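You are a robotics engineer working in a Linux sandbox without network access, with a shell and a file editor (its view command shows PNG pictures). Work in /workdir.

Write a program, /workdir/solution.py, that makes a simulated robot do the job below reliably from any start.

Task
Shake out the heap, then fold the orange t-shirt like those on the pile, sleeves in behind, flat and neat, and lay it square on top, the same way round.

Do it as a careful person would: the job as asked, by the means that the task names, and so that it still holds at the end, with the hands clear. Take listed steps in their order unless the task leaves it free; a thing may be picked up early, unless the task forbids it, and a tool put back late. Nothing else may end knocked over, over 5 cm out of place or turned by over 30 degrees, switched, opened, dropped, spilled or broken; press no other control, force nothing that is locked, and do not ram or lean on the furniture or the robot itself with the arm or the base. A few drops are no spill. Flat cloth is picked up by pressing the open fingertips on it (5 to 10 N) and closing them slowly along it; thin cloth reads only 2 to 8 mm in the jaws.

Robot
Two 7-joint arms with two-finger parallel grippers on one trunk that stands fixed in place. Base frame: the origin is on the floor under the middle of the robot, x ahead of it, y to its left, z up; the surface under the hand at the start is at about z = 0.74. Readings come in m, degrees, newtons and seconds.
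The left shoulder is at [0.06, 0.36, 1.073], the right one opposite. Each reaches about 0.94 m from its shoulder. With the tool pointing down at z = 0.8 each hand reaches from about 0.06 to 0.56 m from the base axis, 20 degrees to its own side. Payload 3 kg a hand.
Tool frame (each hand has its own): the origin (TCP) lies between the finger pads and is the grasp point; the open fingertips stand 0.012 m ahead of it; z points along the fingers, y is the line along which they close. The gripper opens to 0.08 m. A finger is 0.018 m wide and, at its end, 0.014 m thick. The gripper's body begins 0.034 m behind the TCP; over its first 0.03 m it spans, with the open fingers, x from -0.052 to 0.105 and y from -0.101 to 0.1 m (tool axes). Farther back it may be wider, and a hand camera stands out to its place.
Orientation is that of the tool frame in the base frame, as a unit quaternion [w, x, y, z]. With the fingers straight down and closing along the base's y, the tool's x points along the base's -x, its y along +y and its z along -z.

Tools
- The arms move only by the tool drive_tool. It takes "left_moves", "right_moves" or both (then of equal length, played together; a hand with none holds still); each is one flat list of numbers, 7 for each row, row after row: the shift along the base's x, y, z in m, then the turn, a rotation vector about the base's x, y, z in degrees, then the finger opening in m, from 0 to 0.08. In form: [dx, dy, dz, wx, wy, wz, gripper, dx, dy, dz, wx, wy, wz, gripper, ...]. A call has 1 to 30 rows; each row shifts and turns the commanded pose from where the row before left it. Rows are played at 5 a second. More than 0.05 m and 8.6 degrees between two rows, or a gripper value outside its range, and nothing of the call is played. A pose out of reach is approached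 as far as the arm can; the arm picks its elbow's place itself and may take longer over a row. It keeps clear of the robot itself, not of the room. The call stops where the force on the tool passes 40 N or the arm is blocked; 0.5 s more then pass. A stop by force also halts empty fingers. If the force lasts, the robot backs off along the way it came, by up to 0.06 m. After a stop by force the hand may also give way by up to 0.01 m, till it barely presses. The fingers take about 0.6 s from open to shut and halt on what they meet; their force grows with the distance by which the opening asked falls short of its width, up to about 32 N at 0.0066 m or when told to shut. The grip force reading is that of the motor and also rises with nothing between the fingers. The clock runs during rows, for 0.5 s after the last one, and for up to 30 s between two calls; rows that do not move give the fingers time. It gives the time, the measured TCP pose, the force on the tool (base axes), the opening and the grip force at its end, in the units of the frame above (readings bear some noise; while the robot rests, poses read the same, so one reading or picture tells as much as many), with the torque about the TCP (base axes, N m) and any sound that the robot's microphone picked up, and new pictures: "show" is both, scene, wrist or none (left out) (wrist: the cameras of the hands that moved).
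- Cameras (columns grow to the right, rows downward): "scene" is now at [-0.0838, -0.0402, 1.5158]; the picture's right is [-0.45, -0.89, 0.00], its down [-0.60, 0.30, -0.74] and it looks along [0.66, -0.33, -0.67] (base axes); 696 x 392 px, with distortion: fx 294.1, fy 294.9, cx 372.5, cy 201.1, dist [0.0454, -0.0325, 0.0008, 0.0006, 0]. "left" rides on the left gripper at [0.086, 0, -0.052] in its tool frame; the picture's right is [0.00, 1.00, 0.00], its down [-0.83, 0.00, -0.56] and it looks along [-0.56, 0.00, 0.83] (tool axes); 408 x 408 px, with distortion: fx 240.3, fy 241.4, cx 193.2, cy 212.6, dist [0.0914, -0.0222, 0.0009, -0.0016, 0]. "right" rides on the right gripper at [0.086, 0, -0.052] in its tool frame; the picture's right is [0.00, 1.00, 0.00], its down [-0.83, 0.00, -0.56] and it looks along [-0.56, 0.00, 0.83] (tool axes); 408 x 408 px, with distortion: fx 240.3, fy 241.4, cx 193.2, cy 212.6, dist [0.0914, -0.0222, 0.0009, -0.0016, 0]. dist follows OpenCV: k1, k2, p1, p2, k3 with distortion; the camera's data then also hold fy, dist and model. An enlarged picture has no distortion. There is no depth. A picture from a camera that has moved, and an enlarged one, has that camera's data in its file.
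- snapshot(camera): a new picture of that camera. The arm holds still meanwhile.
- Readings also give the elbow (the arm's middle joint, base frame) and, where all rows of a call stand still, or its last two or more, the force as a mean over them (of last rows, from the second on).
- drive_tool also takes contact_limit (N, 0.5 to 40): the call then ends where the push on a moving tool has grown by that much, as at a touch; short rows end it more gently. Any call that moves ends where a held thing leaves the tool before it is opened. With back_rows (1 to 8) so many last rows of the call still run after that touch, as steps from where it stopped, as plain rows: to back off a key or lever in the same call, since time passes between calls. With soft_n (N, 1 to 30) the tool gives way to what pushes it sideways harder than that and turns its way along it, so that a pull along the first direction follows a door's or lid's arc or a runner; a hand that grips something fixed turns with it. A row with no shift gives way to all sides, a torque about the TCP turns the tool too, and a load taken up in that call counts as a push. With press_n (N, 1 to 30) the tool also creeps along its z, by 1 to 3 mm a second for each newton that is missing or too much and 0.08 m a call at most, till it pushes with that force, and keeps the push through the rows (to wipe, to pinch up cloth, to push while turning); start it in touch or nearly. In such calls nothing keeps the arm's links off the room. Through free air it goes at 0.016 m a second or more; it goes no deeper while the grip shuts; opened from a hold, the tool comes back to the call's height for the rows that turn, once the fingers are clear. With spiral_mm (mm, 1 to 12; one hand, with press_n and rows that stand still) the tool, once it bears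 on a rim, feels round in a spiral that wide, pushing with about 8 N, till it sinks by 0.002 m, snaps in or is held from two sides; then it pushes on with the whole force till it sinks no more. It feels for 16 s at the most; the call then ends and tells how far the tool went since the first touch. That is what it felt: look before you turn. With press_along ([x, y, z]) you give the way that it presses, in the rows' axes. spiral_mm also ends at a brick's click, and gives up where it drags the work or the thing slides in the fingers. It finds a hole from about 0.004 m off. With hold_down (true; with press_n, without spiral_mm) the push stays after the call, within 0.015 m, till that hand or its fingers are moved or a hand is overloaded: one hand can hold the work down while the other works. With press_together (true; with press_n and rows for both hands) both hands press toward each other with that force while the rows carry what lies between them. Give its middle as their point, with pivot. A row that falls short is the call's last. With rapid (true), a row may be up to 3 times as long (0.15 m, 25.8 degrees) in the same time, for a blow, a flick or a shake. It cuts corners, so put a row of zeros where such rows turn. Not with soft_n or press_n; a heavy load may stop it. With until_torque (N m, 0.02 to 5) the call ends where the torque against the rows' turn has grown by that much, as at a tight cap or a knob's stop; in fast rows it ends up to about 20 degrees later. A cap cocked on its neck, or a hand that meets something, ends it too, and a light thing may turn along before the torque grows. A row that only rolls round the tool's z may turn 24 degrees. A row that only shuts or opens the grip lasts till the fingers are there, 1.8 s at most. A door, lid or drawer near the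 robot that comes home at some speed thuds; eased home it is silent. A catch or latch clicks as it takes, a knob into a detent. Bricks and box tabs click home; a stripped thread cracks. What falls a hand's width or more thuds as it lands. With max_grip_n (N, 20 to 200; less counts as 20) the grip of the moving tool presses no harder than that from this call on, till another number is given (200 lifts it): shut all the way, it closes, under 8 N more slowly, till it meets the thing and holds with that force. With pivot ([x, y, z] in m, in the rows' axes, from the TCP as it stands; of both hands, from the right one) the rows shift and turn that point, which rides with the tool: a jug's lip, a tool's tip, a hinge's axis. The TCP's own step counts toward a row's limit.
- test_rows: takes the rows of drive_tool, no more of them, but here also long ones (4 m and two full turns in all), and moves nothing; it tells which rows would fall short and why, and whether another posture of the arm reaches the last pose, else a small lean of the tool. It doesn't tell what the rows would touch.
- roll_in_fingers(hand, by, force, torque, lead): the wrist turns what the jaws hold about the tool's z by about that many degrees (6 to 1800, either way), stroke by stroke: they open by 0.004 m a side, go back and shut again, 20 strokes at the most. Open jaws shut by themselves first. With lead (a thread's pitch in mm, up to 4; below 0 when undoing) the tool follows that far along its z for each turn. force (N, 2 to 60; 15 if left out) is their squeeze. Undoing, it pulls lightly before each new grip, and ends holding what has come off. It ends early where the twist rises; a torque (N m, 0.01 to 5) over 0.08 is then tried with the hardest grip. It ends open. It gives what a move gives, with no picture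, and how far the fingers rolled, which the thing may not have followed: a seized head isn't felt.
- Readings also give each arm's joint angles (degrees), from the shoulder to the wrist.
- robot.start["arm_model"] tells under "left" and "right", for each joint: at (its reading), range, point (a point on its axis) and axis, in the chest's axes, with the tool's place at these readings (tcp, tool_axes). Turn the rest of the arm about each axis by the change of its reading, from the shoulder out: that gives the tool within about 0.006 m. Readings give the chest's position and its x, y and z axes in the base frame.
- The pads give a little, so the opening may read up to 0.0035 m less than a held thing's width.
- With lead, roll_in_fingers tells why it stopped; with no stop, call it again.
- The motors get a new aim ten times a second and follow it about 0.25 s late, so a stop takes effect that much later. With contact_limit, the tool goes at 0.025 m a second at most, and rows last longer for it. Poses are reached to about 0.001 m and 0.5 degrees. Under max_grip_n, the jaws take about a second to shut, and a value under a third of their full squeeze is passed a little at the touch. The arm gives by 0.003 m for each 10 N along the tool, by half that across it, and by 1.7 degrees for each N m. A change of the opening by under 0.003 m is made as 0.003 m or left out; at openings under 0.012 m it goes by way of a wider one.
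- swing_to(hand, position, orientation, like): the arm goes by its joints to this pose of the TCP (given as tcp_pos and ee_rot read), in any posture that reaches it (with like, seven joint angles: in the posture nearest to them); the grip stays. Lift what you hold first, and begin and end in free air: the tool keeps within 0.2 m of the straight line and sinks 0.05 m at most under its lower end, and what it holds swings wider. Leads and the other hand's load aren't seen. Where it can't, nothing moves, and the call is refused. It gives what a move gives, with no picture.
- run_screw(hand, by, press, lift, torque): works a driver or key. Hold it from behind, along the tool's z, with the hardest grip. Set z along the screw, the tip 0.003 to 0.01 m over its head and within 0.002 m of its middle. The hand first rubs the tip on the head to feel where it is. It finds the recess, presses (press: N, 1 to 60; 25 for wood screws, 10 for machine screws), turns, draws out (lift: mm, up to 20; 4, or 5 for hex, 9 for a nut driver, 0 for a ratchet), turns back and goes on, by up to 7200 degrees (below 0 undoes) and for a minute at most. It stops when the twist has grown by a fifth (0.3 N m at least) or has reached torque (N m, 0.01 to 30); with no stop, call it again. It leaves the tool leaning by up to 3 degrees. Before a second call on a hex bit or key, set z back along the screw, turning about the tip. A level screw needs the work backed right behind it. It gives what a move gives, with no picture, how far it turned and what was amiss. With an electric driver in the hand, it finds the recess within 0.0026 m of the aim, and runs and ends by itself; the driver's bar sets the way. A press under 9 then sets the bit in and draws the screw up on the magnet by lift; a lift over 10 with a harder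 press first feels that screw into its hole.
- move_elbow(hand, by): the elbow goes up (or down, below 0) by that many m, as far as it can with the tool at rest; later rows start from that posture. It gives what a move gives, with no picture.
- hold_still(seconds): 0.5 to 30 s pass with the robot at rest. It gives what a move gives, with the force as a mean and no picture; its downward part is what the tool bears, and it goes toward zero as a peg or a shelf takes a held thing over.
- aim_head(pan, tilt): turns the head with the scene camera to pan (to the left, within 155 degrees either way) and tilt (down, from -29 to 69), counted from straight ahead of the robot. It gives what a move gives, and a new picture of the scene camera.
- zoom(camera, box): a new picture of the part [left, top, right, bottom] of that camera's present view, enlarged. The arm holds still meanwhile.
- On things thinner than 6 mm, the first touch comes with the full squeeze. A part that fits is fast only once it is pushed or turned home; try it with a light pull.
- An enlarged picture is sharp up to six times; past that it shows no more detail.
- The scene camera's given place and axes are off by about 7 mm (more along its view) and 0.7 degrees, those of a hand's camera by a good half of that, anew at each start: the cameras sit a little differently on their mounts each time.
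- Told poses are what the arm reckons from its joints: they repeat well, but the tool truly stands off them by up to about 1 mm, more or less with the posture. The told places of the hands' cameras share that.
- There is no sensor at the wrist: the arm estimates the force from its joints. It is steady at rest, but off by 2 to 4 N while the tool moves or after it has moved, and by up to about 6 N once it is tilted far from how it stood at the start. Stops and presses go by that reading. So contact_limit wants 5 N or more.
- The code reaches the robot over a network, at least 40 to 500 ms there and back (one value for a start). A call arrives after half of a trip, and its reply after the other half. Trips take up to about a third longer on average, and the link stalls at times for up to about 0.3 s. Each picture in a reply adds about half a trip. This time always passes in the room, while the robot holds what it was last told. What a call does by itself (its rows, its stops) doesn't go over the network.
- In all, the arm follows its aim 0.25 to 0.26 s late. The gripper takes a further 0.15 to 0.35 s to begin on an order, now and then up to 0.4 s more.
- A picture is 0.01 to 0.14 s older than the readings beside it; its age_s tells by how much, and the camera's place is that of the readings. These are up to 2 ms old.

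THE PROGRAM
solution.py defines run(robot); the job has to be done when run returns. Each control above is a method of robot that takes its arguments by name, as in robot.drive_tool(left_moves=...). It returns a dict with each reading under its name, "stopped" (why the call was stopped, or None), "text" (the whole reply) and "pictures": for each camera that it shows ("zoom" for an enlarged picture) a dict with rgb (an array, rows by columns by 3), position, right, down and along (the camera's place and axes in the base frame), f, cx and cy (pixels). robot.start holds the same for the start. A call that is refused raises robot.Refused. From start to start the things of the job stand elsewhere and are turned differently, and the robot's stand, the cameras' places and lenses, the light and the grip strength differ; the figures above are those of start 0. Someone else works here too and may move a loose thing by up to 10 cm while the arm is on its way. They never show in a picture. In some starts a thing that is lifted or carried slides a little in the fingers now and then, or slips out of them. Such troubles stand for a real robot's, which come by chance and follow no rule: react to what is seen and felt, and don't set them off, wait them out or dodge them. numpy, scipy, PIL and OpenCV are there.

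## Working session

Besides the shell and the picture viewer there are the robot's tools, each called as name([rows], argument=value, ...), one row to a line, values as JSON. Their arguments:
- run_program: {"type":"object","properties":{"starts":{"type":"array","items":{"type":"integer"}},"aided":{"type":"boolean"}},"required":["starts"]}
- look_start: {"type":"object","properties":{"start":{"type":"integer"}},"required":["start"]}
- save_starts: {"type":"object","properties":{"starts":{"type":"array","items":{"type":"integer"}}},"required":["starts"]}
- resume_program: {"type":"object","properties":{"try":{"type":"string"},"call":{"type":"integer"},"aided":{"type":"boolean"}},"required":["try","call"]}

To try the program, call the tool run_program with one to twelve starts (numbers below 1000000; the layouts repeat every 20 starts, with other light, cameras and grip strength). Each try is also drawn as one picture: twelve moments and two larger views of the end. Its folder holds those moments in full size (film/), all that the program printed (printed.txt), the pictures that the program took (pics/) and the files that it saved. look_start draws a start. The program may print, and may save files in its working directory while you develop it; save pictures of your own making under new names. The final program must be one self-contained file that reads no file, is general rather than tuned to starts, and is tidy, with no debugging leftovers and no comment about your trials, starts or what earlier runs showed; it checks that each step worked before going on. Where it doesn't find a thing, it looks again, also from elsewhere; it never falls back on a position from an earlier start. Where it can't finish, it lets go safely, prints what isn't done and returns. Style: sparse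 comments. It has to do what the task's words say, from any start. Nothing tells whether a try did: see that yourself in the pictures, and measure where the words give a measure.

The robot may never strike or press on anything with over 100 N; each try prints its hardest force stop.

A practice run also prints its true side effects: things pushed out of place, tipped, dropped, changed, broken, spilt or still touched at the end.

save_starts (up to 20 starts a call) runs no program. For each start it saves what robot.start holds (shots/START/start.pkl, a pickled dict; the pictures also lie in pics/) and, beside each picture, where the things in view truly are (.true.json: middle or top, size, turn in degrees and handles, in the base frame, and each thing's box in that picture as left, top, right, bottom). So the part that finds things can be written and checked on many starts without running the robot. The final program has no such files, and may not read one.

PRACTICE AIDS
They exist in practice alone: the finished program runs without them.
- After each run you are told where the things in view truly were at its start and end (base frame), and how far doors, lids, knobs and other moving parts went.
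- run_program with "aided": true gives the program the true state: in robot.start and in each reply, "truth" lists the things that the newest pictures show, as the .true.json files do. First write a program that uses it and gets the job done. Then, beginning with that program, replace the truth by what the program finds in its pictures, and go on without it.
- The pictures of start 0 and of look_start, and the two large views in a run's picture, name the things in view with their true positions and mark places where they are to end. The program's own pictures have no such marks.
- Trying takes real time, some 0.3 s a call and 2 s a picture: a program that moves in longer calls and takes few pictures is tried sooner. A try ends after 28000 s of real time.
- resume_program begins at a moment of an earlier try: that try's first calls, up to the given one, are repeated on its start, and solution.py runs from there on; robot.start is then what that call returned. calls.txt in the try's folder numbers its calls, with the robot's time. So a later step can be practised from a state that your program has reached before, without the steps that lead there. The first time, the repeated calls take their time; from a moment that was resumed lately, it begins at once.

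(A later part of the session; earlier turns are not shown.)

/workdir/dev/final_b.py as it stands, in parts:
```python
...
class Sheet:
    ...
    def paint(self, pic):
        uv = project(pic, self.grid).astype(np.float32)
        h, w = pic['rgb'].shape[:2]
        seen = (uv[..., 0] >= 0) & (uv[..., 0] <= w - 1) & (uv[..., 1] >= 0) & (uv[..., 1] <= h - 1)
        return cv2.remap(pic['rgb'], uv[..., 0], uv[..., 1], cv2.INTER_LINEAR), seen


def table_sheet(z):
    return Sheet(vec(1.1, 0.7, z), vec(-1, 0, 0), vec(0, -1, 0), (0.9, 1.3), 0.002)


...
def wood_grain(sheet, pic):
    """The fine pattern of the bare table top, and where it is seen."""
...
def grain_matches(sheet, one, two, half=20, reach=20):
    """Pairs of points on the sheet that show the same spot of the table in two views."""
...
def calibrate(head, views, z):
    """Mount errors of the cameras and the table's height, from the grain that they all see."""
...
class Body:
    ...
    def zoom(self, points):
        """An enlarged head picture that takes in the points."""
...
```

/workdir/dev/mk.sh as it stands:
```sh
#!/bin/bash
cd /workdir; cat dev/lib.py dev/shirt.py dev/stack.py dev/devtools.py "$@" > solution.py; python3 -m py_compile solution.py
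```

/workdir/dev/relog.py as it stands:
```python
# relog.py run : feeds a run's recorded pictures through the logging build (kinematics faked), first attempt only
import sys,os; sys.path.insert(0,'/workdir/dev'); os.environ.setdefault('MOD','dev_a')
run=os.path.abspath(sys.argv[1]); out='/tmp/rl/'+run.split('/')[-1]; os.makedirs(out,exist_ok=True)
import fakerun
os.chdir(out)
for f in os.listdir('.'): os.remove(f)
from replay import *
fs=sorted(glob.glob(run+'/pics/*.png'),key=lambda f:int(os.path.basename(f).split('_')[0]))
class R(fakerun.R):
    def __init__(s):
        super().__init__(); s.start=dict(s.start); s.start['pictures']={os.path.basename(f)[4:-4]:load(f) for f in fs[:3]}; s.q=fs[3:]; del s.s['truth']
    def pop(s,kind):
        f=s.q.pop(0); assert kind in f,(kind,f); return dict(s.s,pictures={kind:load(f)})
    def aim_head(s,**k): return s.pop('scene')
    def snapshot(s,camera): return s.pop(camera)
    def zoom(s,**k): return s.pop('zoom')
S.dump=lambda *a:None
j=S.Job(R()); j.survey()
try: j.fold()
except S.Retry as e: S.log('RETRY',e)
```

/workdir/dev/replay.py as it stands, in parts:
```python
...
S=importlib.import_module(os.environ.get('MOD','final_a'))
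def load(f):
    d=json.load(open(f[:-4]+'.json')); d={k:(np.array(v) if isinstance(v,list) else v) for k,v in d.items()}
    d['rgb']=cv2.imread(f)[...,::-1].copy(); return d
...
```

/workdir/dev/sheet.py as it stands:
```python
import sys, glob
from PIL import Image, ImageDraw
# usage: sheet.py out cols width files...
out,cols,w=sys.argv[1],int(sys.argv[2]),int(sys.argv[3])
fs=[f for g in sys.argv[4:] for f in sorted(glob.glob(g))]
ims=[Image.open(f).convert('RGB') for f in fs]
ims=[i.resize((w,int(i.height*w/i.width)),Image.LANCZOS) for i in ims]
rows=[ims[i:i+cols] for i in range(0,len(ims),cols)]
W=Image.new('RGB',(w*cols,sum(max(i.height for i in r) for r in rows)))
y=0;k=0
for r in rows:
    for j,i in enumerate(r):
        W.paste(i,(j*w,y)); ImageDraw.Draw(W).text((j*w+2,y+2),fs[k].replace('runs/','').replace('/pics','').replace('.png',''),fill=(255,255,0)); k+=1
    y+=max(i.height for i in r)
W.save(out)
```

View /workdir/runs/030_start408/film.png

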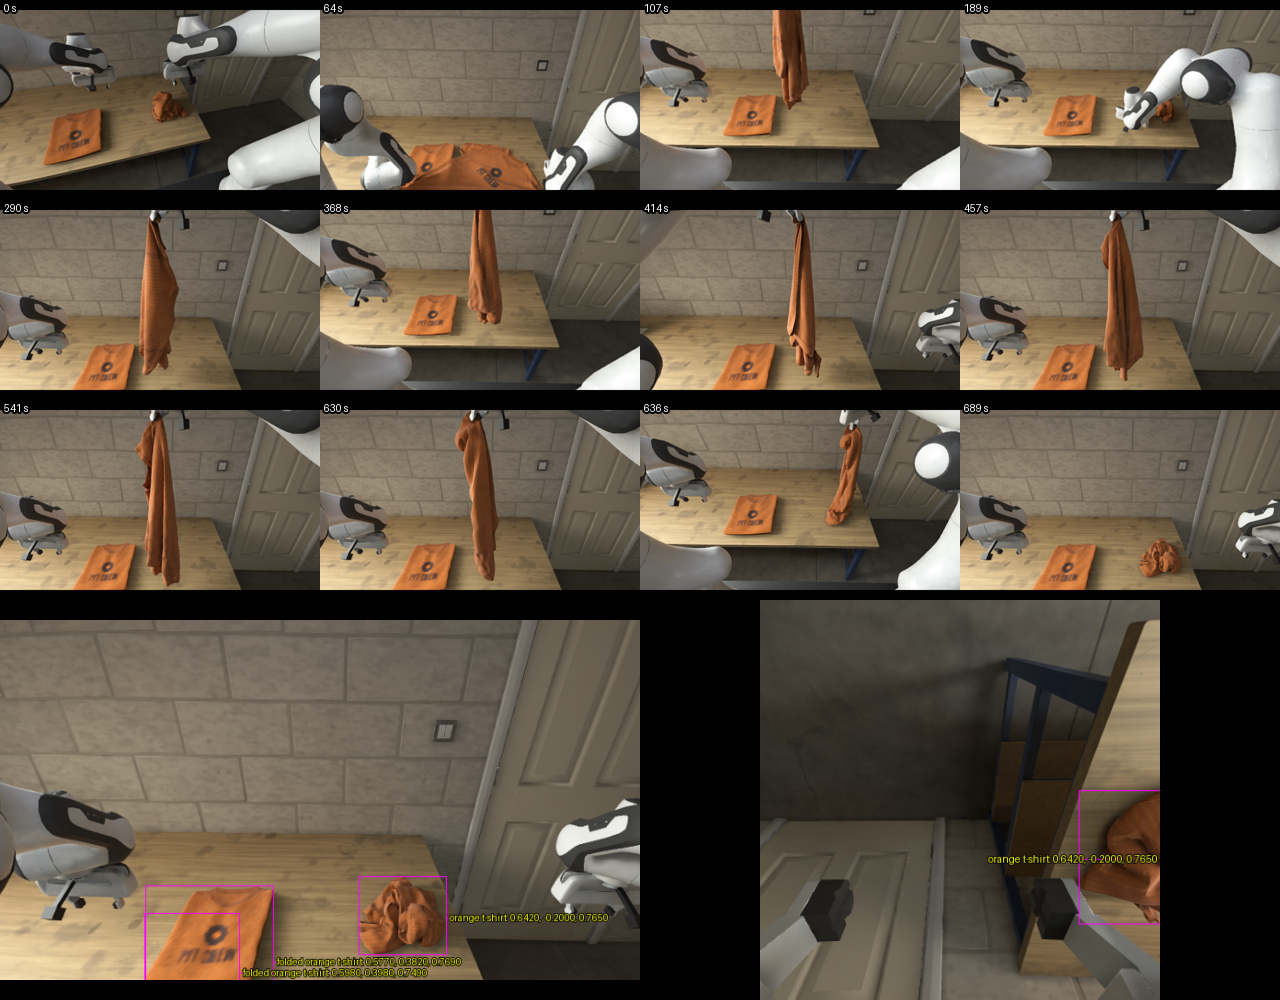

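```bash
cd /workdir; cat > /tmp/cal.py <<'E'
import sys,os; os.environ['MOD']='final_b'; sys.path.insert(0,'/workdir/dev')
from replay import *
for r in sys.argv[1:]:
    fs=sorted(glob.glob(r+'/pics/*.png'),key=lambda f:int(os.path.basename(f).split('_')[0]))
    hands=[f for f in fs if f.endswith(('left.png','right.png'))][:6]; zoom=[f for f in fs if 'zoom' in f]
    views=[(os.path.basename(f)[:-4].split('_')[1],load(f)) for f in hands]; head=load(zoom[0])
    sheet=S.table_sheet(0.74); g=S.wood_grain(sheet,head); print(r)
    for n,p in views:
        pr=S.grain_matches(sheet,S.wood_grain(sheet,p),g); d=(pr[:,1]-pr[:,0])[:,:2]
        print('  ',n,len(pr),np.percentile(d,[10,50,90],axis=0).round(3).tolist() if len(pr) else '', S.wood_grain(sheet,p)[1].sum())
    e,z=S.calibrate(head,views,0.74); print(z,{n:v.round(4).tolist() for n,v in e.items()})
    ims=[sheet.paint(head)[0]]+[sheet.paint(p)[0] for n,p in views]
    ms=[g[1]]+[S.wood_grain(sheet,p)[1] for n,p in views]
    ims=[np.where(m[...,None],im,im//2) for im,m in zip(ims,ms)]+[ims[0]*0]
    cv2.imwrite('/tmp/cal.png',cv2.resize(np.vstack([np.hstack(ims[:4]),np.hstack(ims[4:])]),None,fx=0.65,fy=0.65)[...,::-1])
E
python3 /tmp/cal.py runs/030_start409 runs/030_start400 runs/030_start408; head -30 runs/030_start408/calls.txt | cut -c1-220
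```

```text
runs/030_start409
   left 143 [[-0.014, -0.021], [-0.012, -0.016], [-0.01, -0.013]] 76723
   right 29 [[-0.007, -0.017], [-0.007, -0.016], [-0.006, -0.014]] 39288
   left 124 [[-0.008, -0.01], [-0.006, -0.005], [-0.005, -0.001]] 70802
   right 119 [[-0.007, -0.019], [-0.004, -0.014], [-0.001, -0.009]] 101626
   left 166 [[-0.014, -0.012], [-0.009, -0.006], [0.0, 0.001]] 108227
   right 196 [[-0.004, -0.02], [-0.002, -0.015], [-0.0, -0.01]] 109229
0.7387763914824914 {'scene': [-0.0032, -0.003, -0.0017, -0.0006, -0.0094, -0.0055], 'left': [0.0014, -0.0058, -0.0055, 0.0034, -0.0051, 0.0075], 'right': [0.0003, -0.0004, 0.0025, -0.0013, -0.0008, 0.0003]}
runs/030_start400
   left 140 [[0.013, 0.008], [0.017, 0.009], [0.02, 0.013]] 79453
   right 28 [[0.006, 0.017], [0.006, 0.018], [0.007, 0.019]] 50205
   left 112 [[0.012, 0.005], [0.014, 0.006], [0.016, 0.007]] 86716
   right 135 [[0.001, 0.002], [0.002, 0.006], [0.003, 0.008]] 109378
   left 157 [[0.012, -0.001], [0.015, 0.002], [0.02, 0.008]] 114096
   right 203 [[0.002, 0.009], [0.003, 0.012], [0.003, 0.016]] 109177
0.7366312644591562 {'scene': [0.0018, 0.0045, -0.0105, -0.005, 0.0058, -0.0069], 'left': [0.0019, 0.0007, -0.0002, 0.0003, -0.0001, -0.0039], 'right': [0.0034, -0.0027, -0.0003, 0.002, 0.0089, -0.0083]}
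runs/030_start408
   left 133 [[0.002, -0.012], [0.003, -0.01], [0.005, -0.009]] 69245
   right 125 [[-0.012, -0.004], [-0.007, 0.0], [-0.001, 0.002]] 98055
   left 123 [[-0.009, -0.014], [-0.005, -0.012], [-0.003, -0.011]] 73521
   right 127 [[-0.017, -0.009], [-0.011, -0.005], [-0.002, 0.002]] 111722
   left 173 [[-0.014, -0.024], [-0.008, -0.016], [0.0, -0.009]] 110683
   right 205 [[-0.011, -0.006], [-0.005, -0.002], [0.003, 0.003]] 109163
0.6954848493308277 {'scene': [-0.0049, 0.0321, 0.0356, 0.0045, -0.002, -0.0131], 'left': [0.0027, -0.0231, 0.0418, -0.0077, -0.0103, -0.0071], 'right': [0.0034, -0.0241, 0.0338, -0.0001, 0.0037, 0.0011]}
1 3.2 s drive_tool
2 3.2 s snapshot
3 3.3 s snapshot
4 5.9 s drive_tool
5 6.0 s snapshot
6 6.0 s snapshot
7 9.0 s drive_tool
8 10.3 s aim_head
9 10.4 s zoom
10 12.7 s zoom
11 15.5 s swing_to
12 15.6 s snapshot
13 18.9 s drive_tool
14 22.3 s drive_tool
15 23.8 s drive_tool
16 28.5 s drive_tool
17 30.8 s drive_tool
18 32.1 s aim_head
19 33.7 s hold_still
20 33.7 s snapshot
21 37.1 s drive_tool
22 38.3 s aim_head
23 38.4 s zoom
24 42.6 s drive_tool
25 46.1 s drive_tool
26 46.9 s drive_tool
27 50.3 s drive_tool
28 51.5 s aim_head
29 51.6 s zoom
30 53.3 s drive_tool
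```

View /tmp/cal.png

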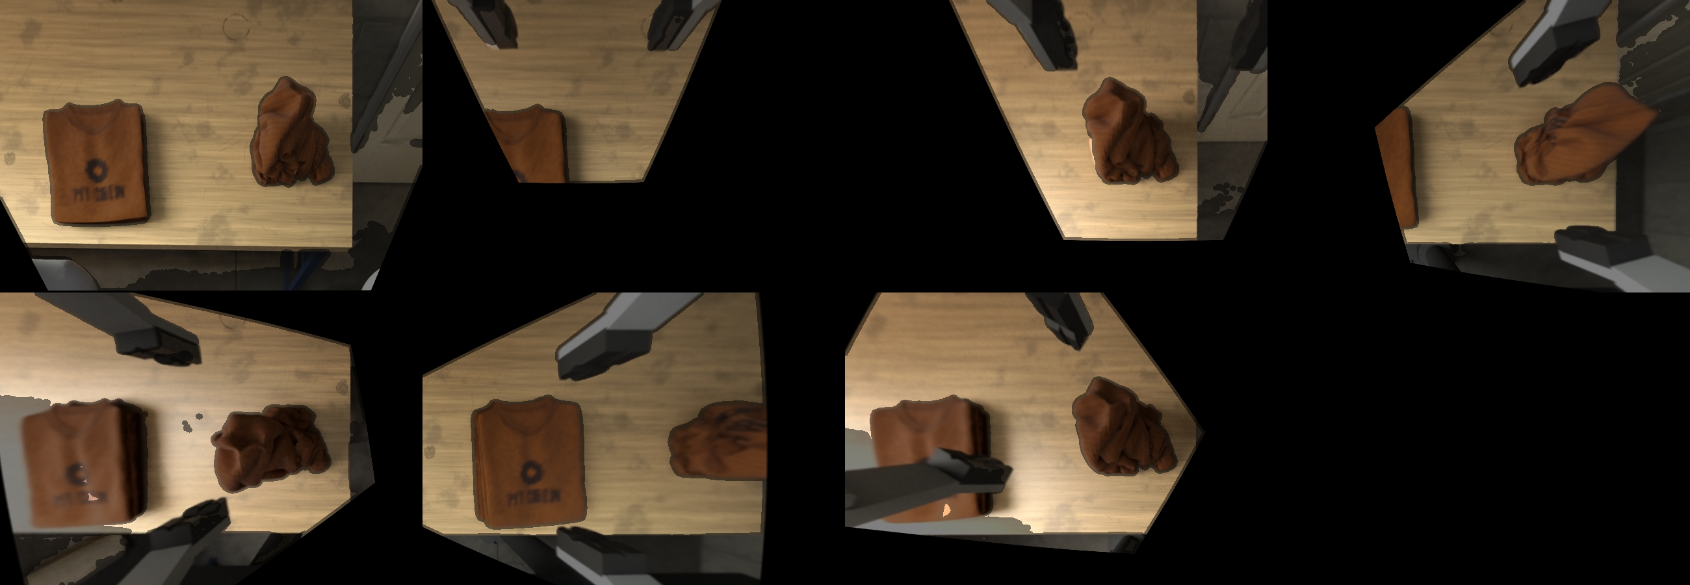

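View /tmp/s030.png

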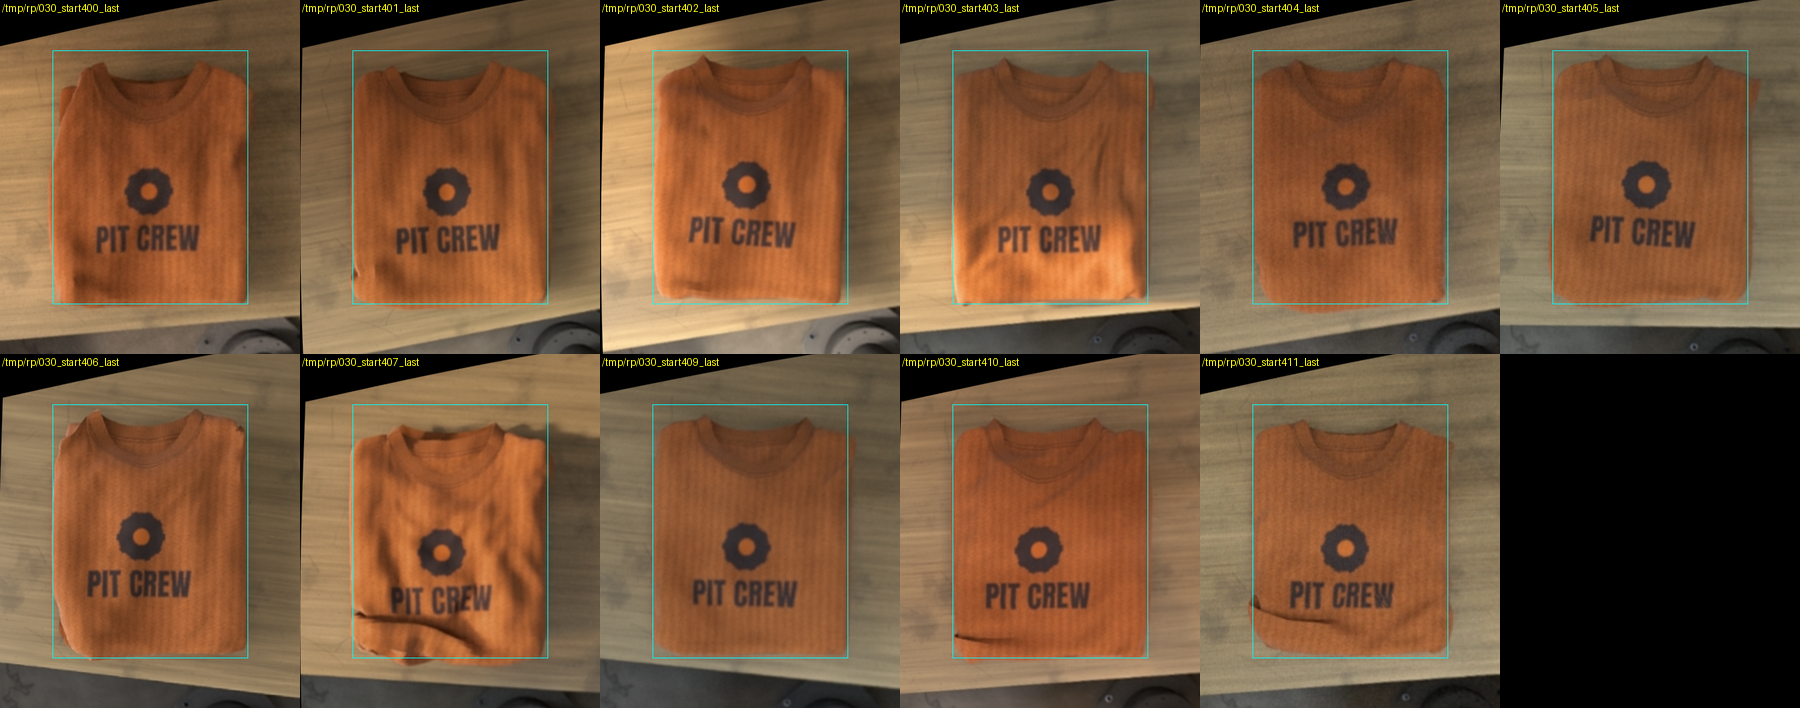

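```bash
cd /workdir; python3 dev/sheet.py /tmp/s.png 6 300 /tmp/rp/030_start407_[01]*.png /tmp/rp/030_start411_[01]*.png /tmp/rp/030_start410_[01]*.png /tmp/rp/030_start406_[01]*.png; for s in 405 407; do echo $s; grep -n -i "stop" runs/030_start$s/calls.txt | head; done; sed -n 1,130p runs/030_start407/calls.txt | tr '\n' ';' | cut -c1-3000
```

```text
405
407
1 3.4 s drive_tool;2 3.6 s snapshot;3 3.9 s snapshot;4 6.7 s drive_tool;5 6.9 s snapshot;6 7.2 s snapshot;7 10.3 s drive_tool;8 11.7 s aim_head;9 12.1 s zoom;10 14.3 s zoom;11 16.8 s swing_to;12 17.0 s snapshot;13 20.2 s drive_tool;14 28.9 s drive_tool;15 29.8 s drive_tool;16 34.5 s drive_tool;17 37.0 s drive_tool;18 38.4 s aim_head;19 40.2 s hold_still;20 40.4 s snapshot;21 43.8 s drive_tool;22 45.2 s aim_head;23 45.5 s zoom;24 50.1 s drive_tool;25 52.3 s drive_tool;26 59.1 s drive_tool;27 60.1 s drive_tool;28 64.3 s drive_tool;29 65.8 s aim_head;30 66.1 s zoom;31 67.7 s drive_tool;32 69.9 s drive_tool;33 70.2 s zoom;34 71.2 s drive_tool;35 71.4 s zoom;36 73.2 s drive_tool;37 77.7 s drive_tool;38 79.1 s aim_head;39 79.4 s zoom;40 81.4 s drive_tool;41 83.7 s swing_to;42 83.9 s zoom;43 87.6 s swing_to;44 90.2 s drive_tool;45 95.0 s drive_tool;46 96.0 s drive_tool;47 100.3 s drive_tool;48 102.7 s drive_tool;49 104.5 s drive_tool;50 109.7 s drive_tool;51 109.9 s zoom;52 113.3 s drive_tool;53 113.5 s zoom;54 115.6 s drive_tool;55 117.3 s drive_tool;56 119.4 s swing_to;57 122.0 s swing_to;58 122.2 s zoom;59 127.4 s drive_tool;60 136.5 s drive_tool;61 137.4 s drive_tool;62 141.2 s drive_tool;63 142.2 s drive_tool;64 144.1 s drive_tool;65 144.3 s zoom;66 147.7 s drive_tool;67 149.4 s hold_still;68 155.0 s drive_tool;69 159.0 s drive_tool;70 161.8 s drive_tool;71 165.1 s swing_to;72 168.2 s swing_to;73 168.4 s snapshot;74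 170.4 s swing_to;75 170.6 s snapshot;76 172.6 s swing_to;77 172.8 s snapshot;78 174.7 s swing_to;79 174.9 s snapshot;80 179.2 s swing_to;81 180.5 s drive_tool;82 183.0 s drive_tool;83 184.3 s drive_tool;84 185.9 s drive_tool;85 188.3 s drive_tool;86 189.9 s drive_tool;87 191.4 s drive_tool;88 193.9 s drive_tool;89 195.4 s drive_tool;90 197.1 s drive_tool;91 199.7 s drive_tool;92 201.2 s drive_tool;93 203.2 s drive_tool;94 205.7 s drive_tool;95 207.3 s drive_tool;96 209.8 s swing_to;97 210.0 s snapshot;98 212.7 s swing_to;99 212.9 s snapshot;100 214.8 s swing_to;101 215.0 s snapshot;102 217.7 s swing_to;103 217.9 s snapshot;104 222.8 s swing_to;105 224.1 s drive_tool;106 226.6 s drive_tool;107 227.9 s drive_tool;108 229.5 s drive_tool;109 232.0 s drive_tool;110 233.5 s drive_tool;111 235.2 s drive_tool;112 237.7 s drive_tool;113 239.2 s drive_tool;114 241.2 s drive_tool;115 243.7 s drive_tool;116 245.2 s drive_tool;117 248.3 s drive_tool;118 250.8 s drive_tool;119 252.3 s drive_tool;120 255.0 s swing_to;121 255.2 s snapshot;122 257.9 s swing_to;123 258.1 s snapshot;124 260.0 s swing_to;125 260.2 s snapshot;126 262.3 s swing_to;127 262.5 s snapshot;128 266.8 s swing_to;
```

View /tmp/s.png

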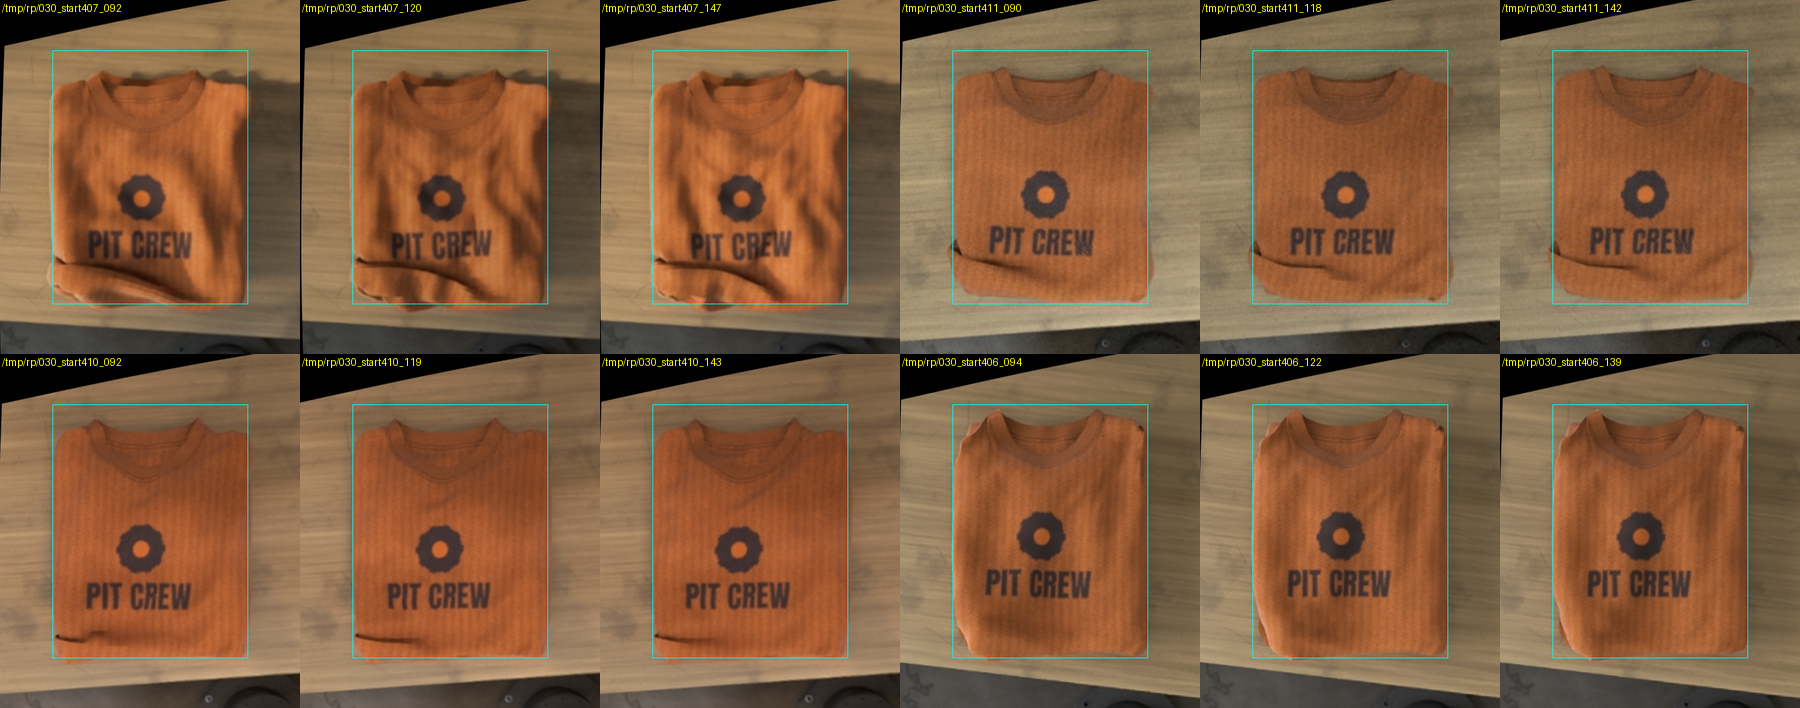

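```bash
cd /workdir; cp dev/final_b.py /tmp/keep.py; bash dev/mk.sh dev/job11.py dev/e8.py; cp solution.py dev/dev_a.py; cp dev/final_b.py solution.py; for s in 407 411 410 409 402 405 406 404 400 401 403; do (python3 dev/relog.py runs/030_start$s >/dev/null 2>/tmp/err$s &) ; done; sleep 100; for s in 407 411 410 409 402 405 406 404 400 401 403; do echo == $s; tail -2 /tmp/err$s; grep -E "hem |short|halved" /tmp/rl/030_start$s/log.txt | cut -c1-200; done; ls /tmp/rl/030_start407 runs/030_start407/film
```

```text
== 407
                         ^^^^^^^^^
AssertionError: ('scene', '/workdir/runs/030_start407/pics/092_left.png')
hem 0.704 skew 0.004
short -0.001
[91.2] halved: l [0.5, 0.55, 0.99] o=0.035 r [0.4, -0.5, 0.88] o=0.035
halved: fold 0.402 half 0.362 by hem 0.381 skew -0.002 badge 0.013 turn -3.6
== 411
                         ^^^^^^^^^
AssertionError: ('scene', '/workdir/runs/030_start411/pics/090_left.png')
hem 0.682 skew 0.026
short -0.005
[91.2] halved: l [0.5, 0.55, 0.989] o=0.035 r [0.4, -0.5, 0.879] o=0.035
halved: fold 0.382 half 0.365 by hem 0.383 skew 0.0 badge 0.006 turn -2.8
== 410
                         ^^^^^^^^^
AssertionError: ('scene', '/workdir/runs/030_start410/pics/092_left.png')
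hem 0.706 skew 0.006
short -0.003
[91.8] halved: l [0.5, 0.55, 0.991] o=0.035 r [0.4, -0.5, 0.881] o=0.035
halved: fold 0.404 half 0.367 by hem 0.381 skew -0.002 badge 0.012 turn -4.7
== 409
                         ^^^^^^^^^
AssertionError: ('scene', '/workdir/runs/030_start409/pics/091_left.png')
hem 0.676 skew 0.018
short -0.003
[92.0] halved: l [0.5, 0.55, 0.989] o=0.035 r [0.4, -0.5, 0.879] o=0.035
halved: fold 0.376 half 0.367 by hem 0.383 skew -0.004 badge 0.006 turn -2.1
== 402
                         ^^^^^^^^^
AssertionError: ('scene', '/workdir/runs/030_start402/pics/104_left.png')
hem 0.702 skew 0.008
short -0.005
[91.8] halved: l [0.5, 0.55, 0.991] o=0.035 r [0.4, -0.5, 0.881] o=0.035
halved: fold 0.402 half 0.371 by hem 0.383 skew -0.004 badge 0.008 turn -3.8
== 405
                         ^^^^^^^^^
AssertionError: ('scene', '/workdir/runs/030_start405/pics/104_left.png')
hem 0.726 skew 0.012
hem 0.684 skew 0.004
short 0.011
short -0.003
[104.6] halved: l [0.5, 0.55, 0.99] o=0.035 r [0.4, -0.5, 0.88] o=0.035
halved: fold 0.382 half 0.378 by hem 0.381 skew -0.002 badge 0.015 turn -7.0
== 406
                         ^^^^^^^^^
AssertionError: ('scene', '/workdir/runs/030_start406/pics/094_left.png')
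hem 0.706 skew 0.008
short 0.003
[92.4] halved: l [0.5, 0.55, 0.99] o=0.035 r [0.4, -0.5, 0.88] o=0.035
halved: fold 0.398 half 0.374 by hem 0.375 skew -0.004 badge 0.009 turn -1.4
== 404
                         ^^^^^^^^^
AssertionError: ('scene', '/workdir/runs/030_start404/pics/095_left.png')
hem 0.696 skew 0.016
short -0.005
[92.4] halved: l [0.5, 0.55, 0.99] o=0.035 r [0.4, -0.5, 0.88] o=0.035
halved: fold 0.396 half 0.375 by hem 0.383 skew 0.002 badge 0.002 turn -1.2
== 400
                         ^^^^^^^^^
AssertionError: ('scene', '/workdir/runs/030_start400/pics/092_left.png')
hem 0.7 skew 0.01
short -0.003
[92.2] halved: l [0.5, 0.55, 0.987] o=0.035 r [0.4, -0.5, 0.877] o=0.035
halved: fold 0.402 half 0.367 by hem 0.385 skew 0.004 badge 0.003 turn -0.4
== 401
                         ^^^^^^^^^
AssertionError: ('scene', '/workdir/runs/030_start401/pics/092_left.png')
hem 0.698 skew 0.0
short 0.001
[92.2] halved: l [0.5, 0.55, 0.989] o=0.035 r [0.4, -0.5, 0.879] o=0.035
halved: fold 0.394 half 0.37 by hem 0.379 skew -0.002 badge -0.001 turn -0.6
== 403
                         ^^^^^^^^^
AssertionError: ('scene', '/workdir/runs/030_start403/pics/095_left.png')
hem 0.692 skew 0.008
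short -0.001
[95.0] halved: l [0.5, 0.55, 0.988] o=0.035 r [0.4, -0.5, 0.878] o=0.035
halved: fold 0.39 half 0.37 by hem 0.381 skew 0.0 badge 0.0 turn -1.9
/tmp/rl/030_start407:
log.txt
v01_heap.png
v02_wrist.png
v03_dangle.png
v04_tail.png
v05_diagonal.png
v06_shoulder.png
v07_hem.png
v08_halving.png
v09_halved.png

runs/030_start407/film:
00_0s.png
01_17s.png
02_38s.png
03_52s.png
04_66s.png
05_79s.png
06_110s.png
07_136s.png
08_165s.png
09_195s.png
10_229s.png
11_267s.png
```

```bash
cd /workdir; python3 - <<'E'
import cv2,numpy as np,glob
ims=[]
for s in (407,411,410,409,402,404):
    f=sorted(glob.glob(f'/tmp/rl/030_start{s}/v*_halved.png'))[0]; im=cv2.imread(f); print(im.shape)
    k=im.shape[0]/450
    im=im[int(130*k):int(400*k),int(170*k):int(540*k)]; im=cv2.resize(im,(592,432),interpolation=cv2.INTER_CUBIC); cv2.putText(im,str(s),(5,20),0,0.7,(0,255,255),2); ims.append(im)
cv2.imwrite('/tmp/s.png',np.vstack([np.hstack(ims[:3]),np.hstack(ims[3:])]))
E
ls runs/030_start407/pics | sed -n '70,100p' | tr '\n' ' '
```

```text
(450, 650, 3)
(450, 650, 3)
(450, 650, 3)
(450, 650, 3)
(450, 650, 3)
(450, 650, 3)
147_left.png 150_left.json 150_left.png 152_left.json 152_left.png 154_left.json 154_left.png 
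```

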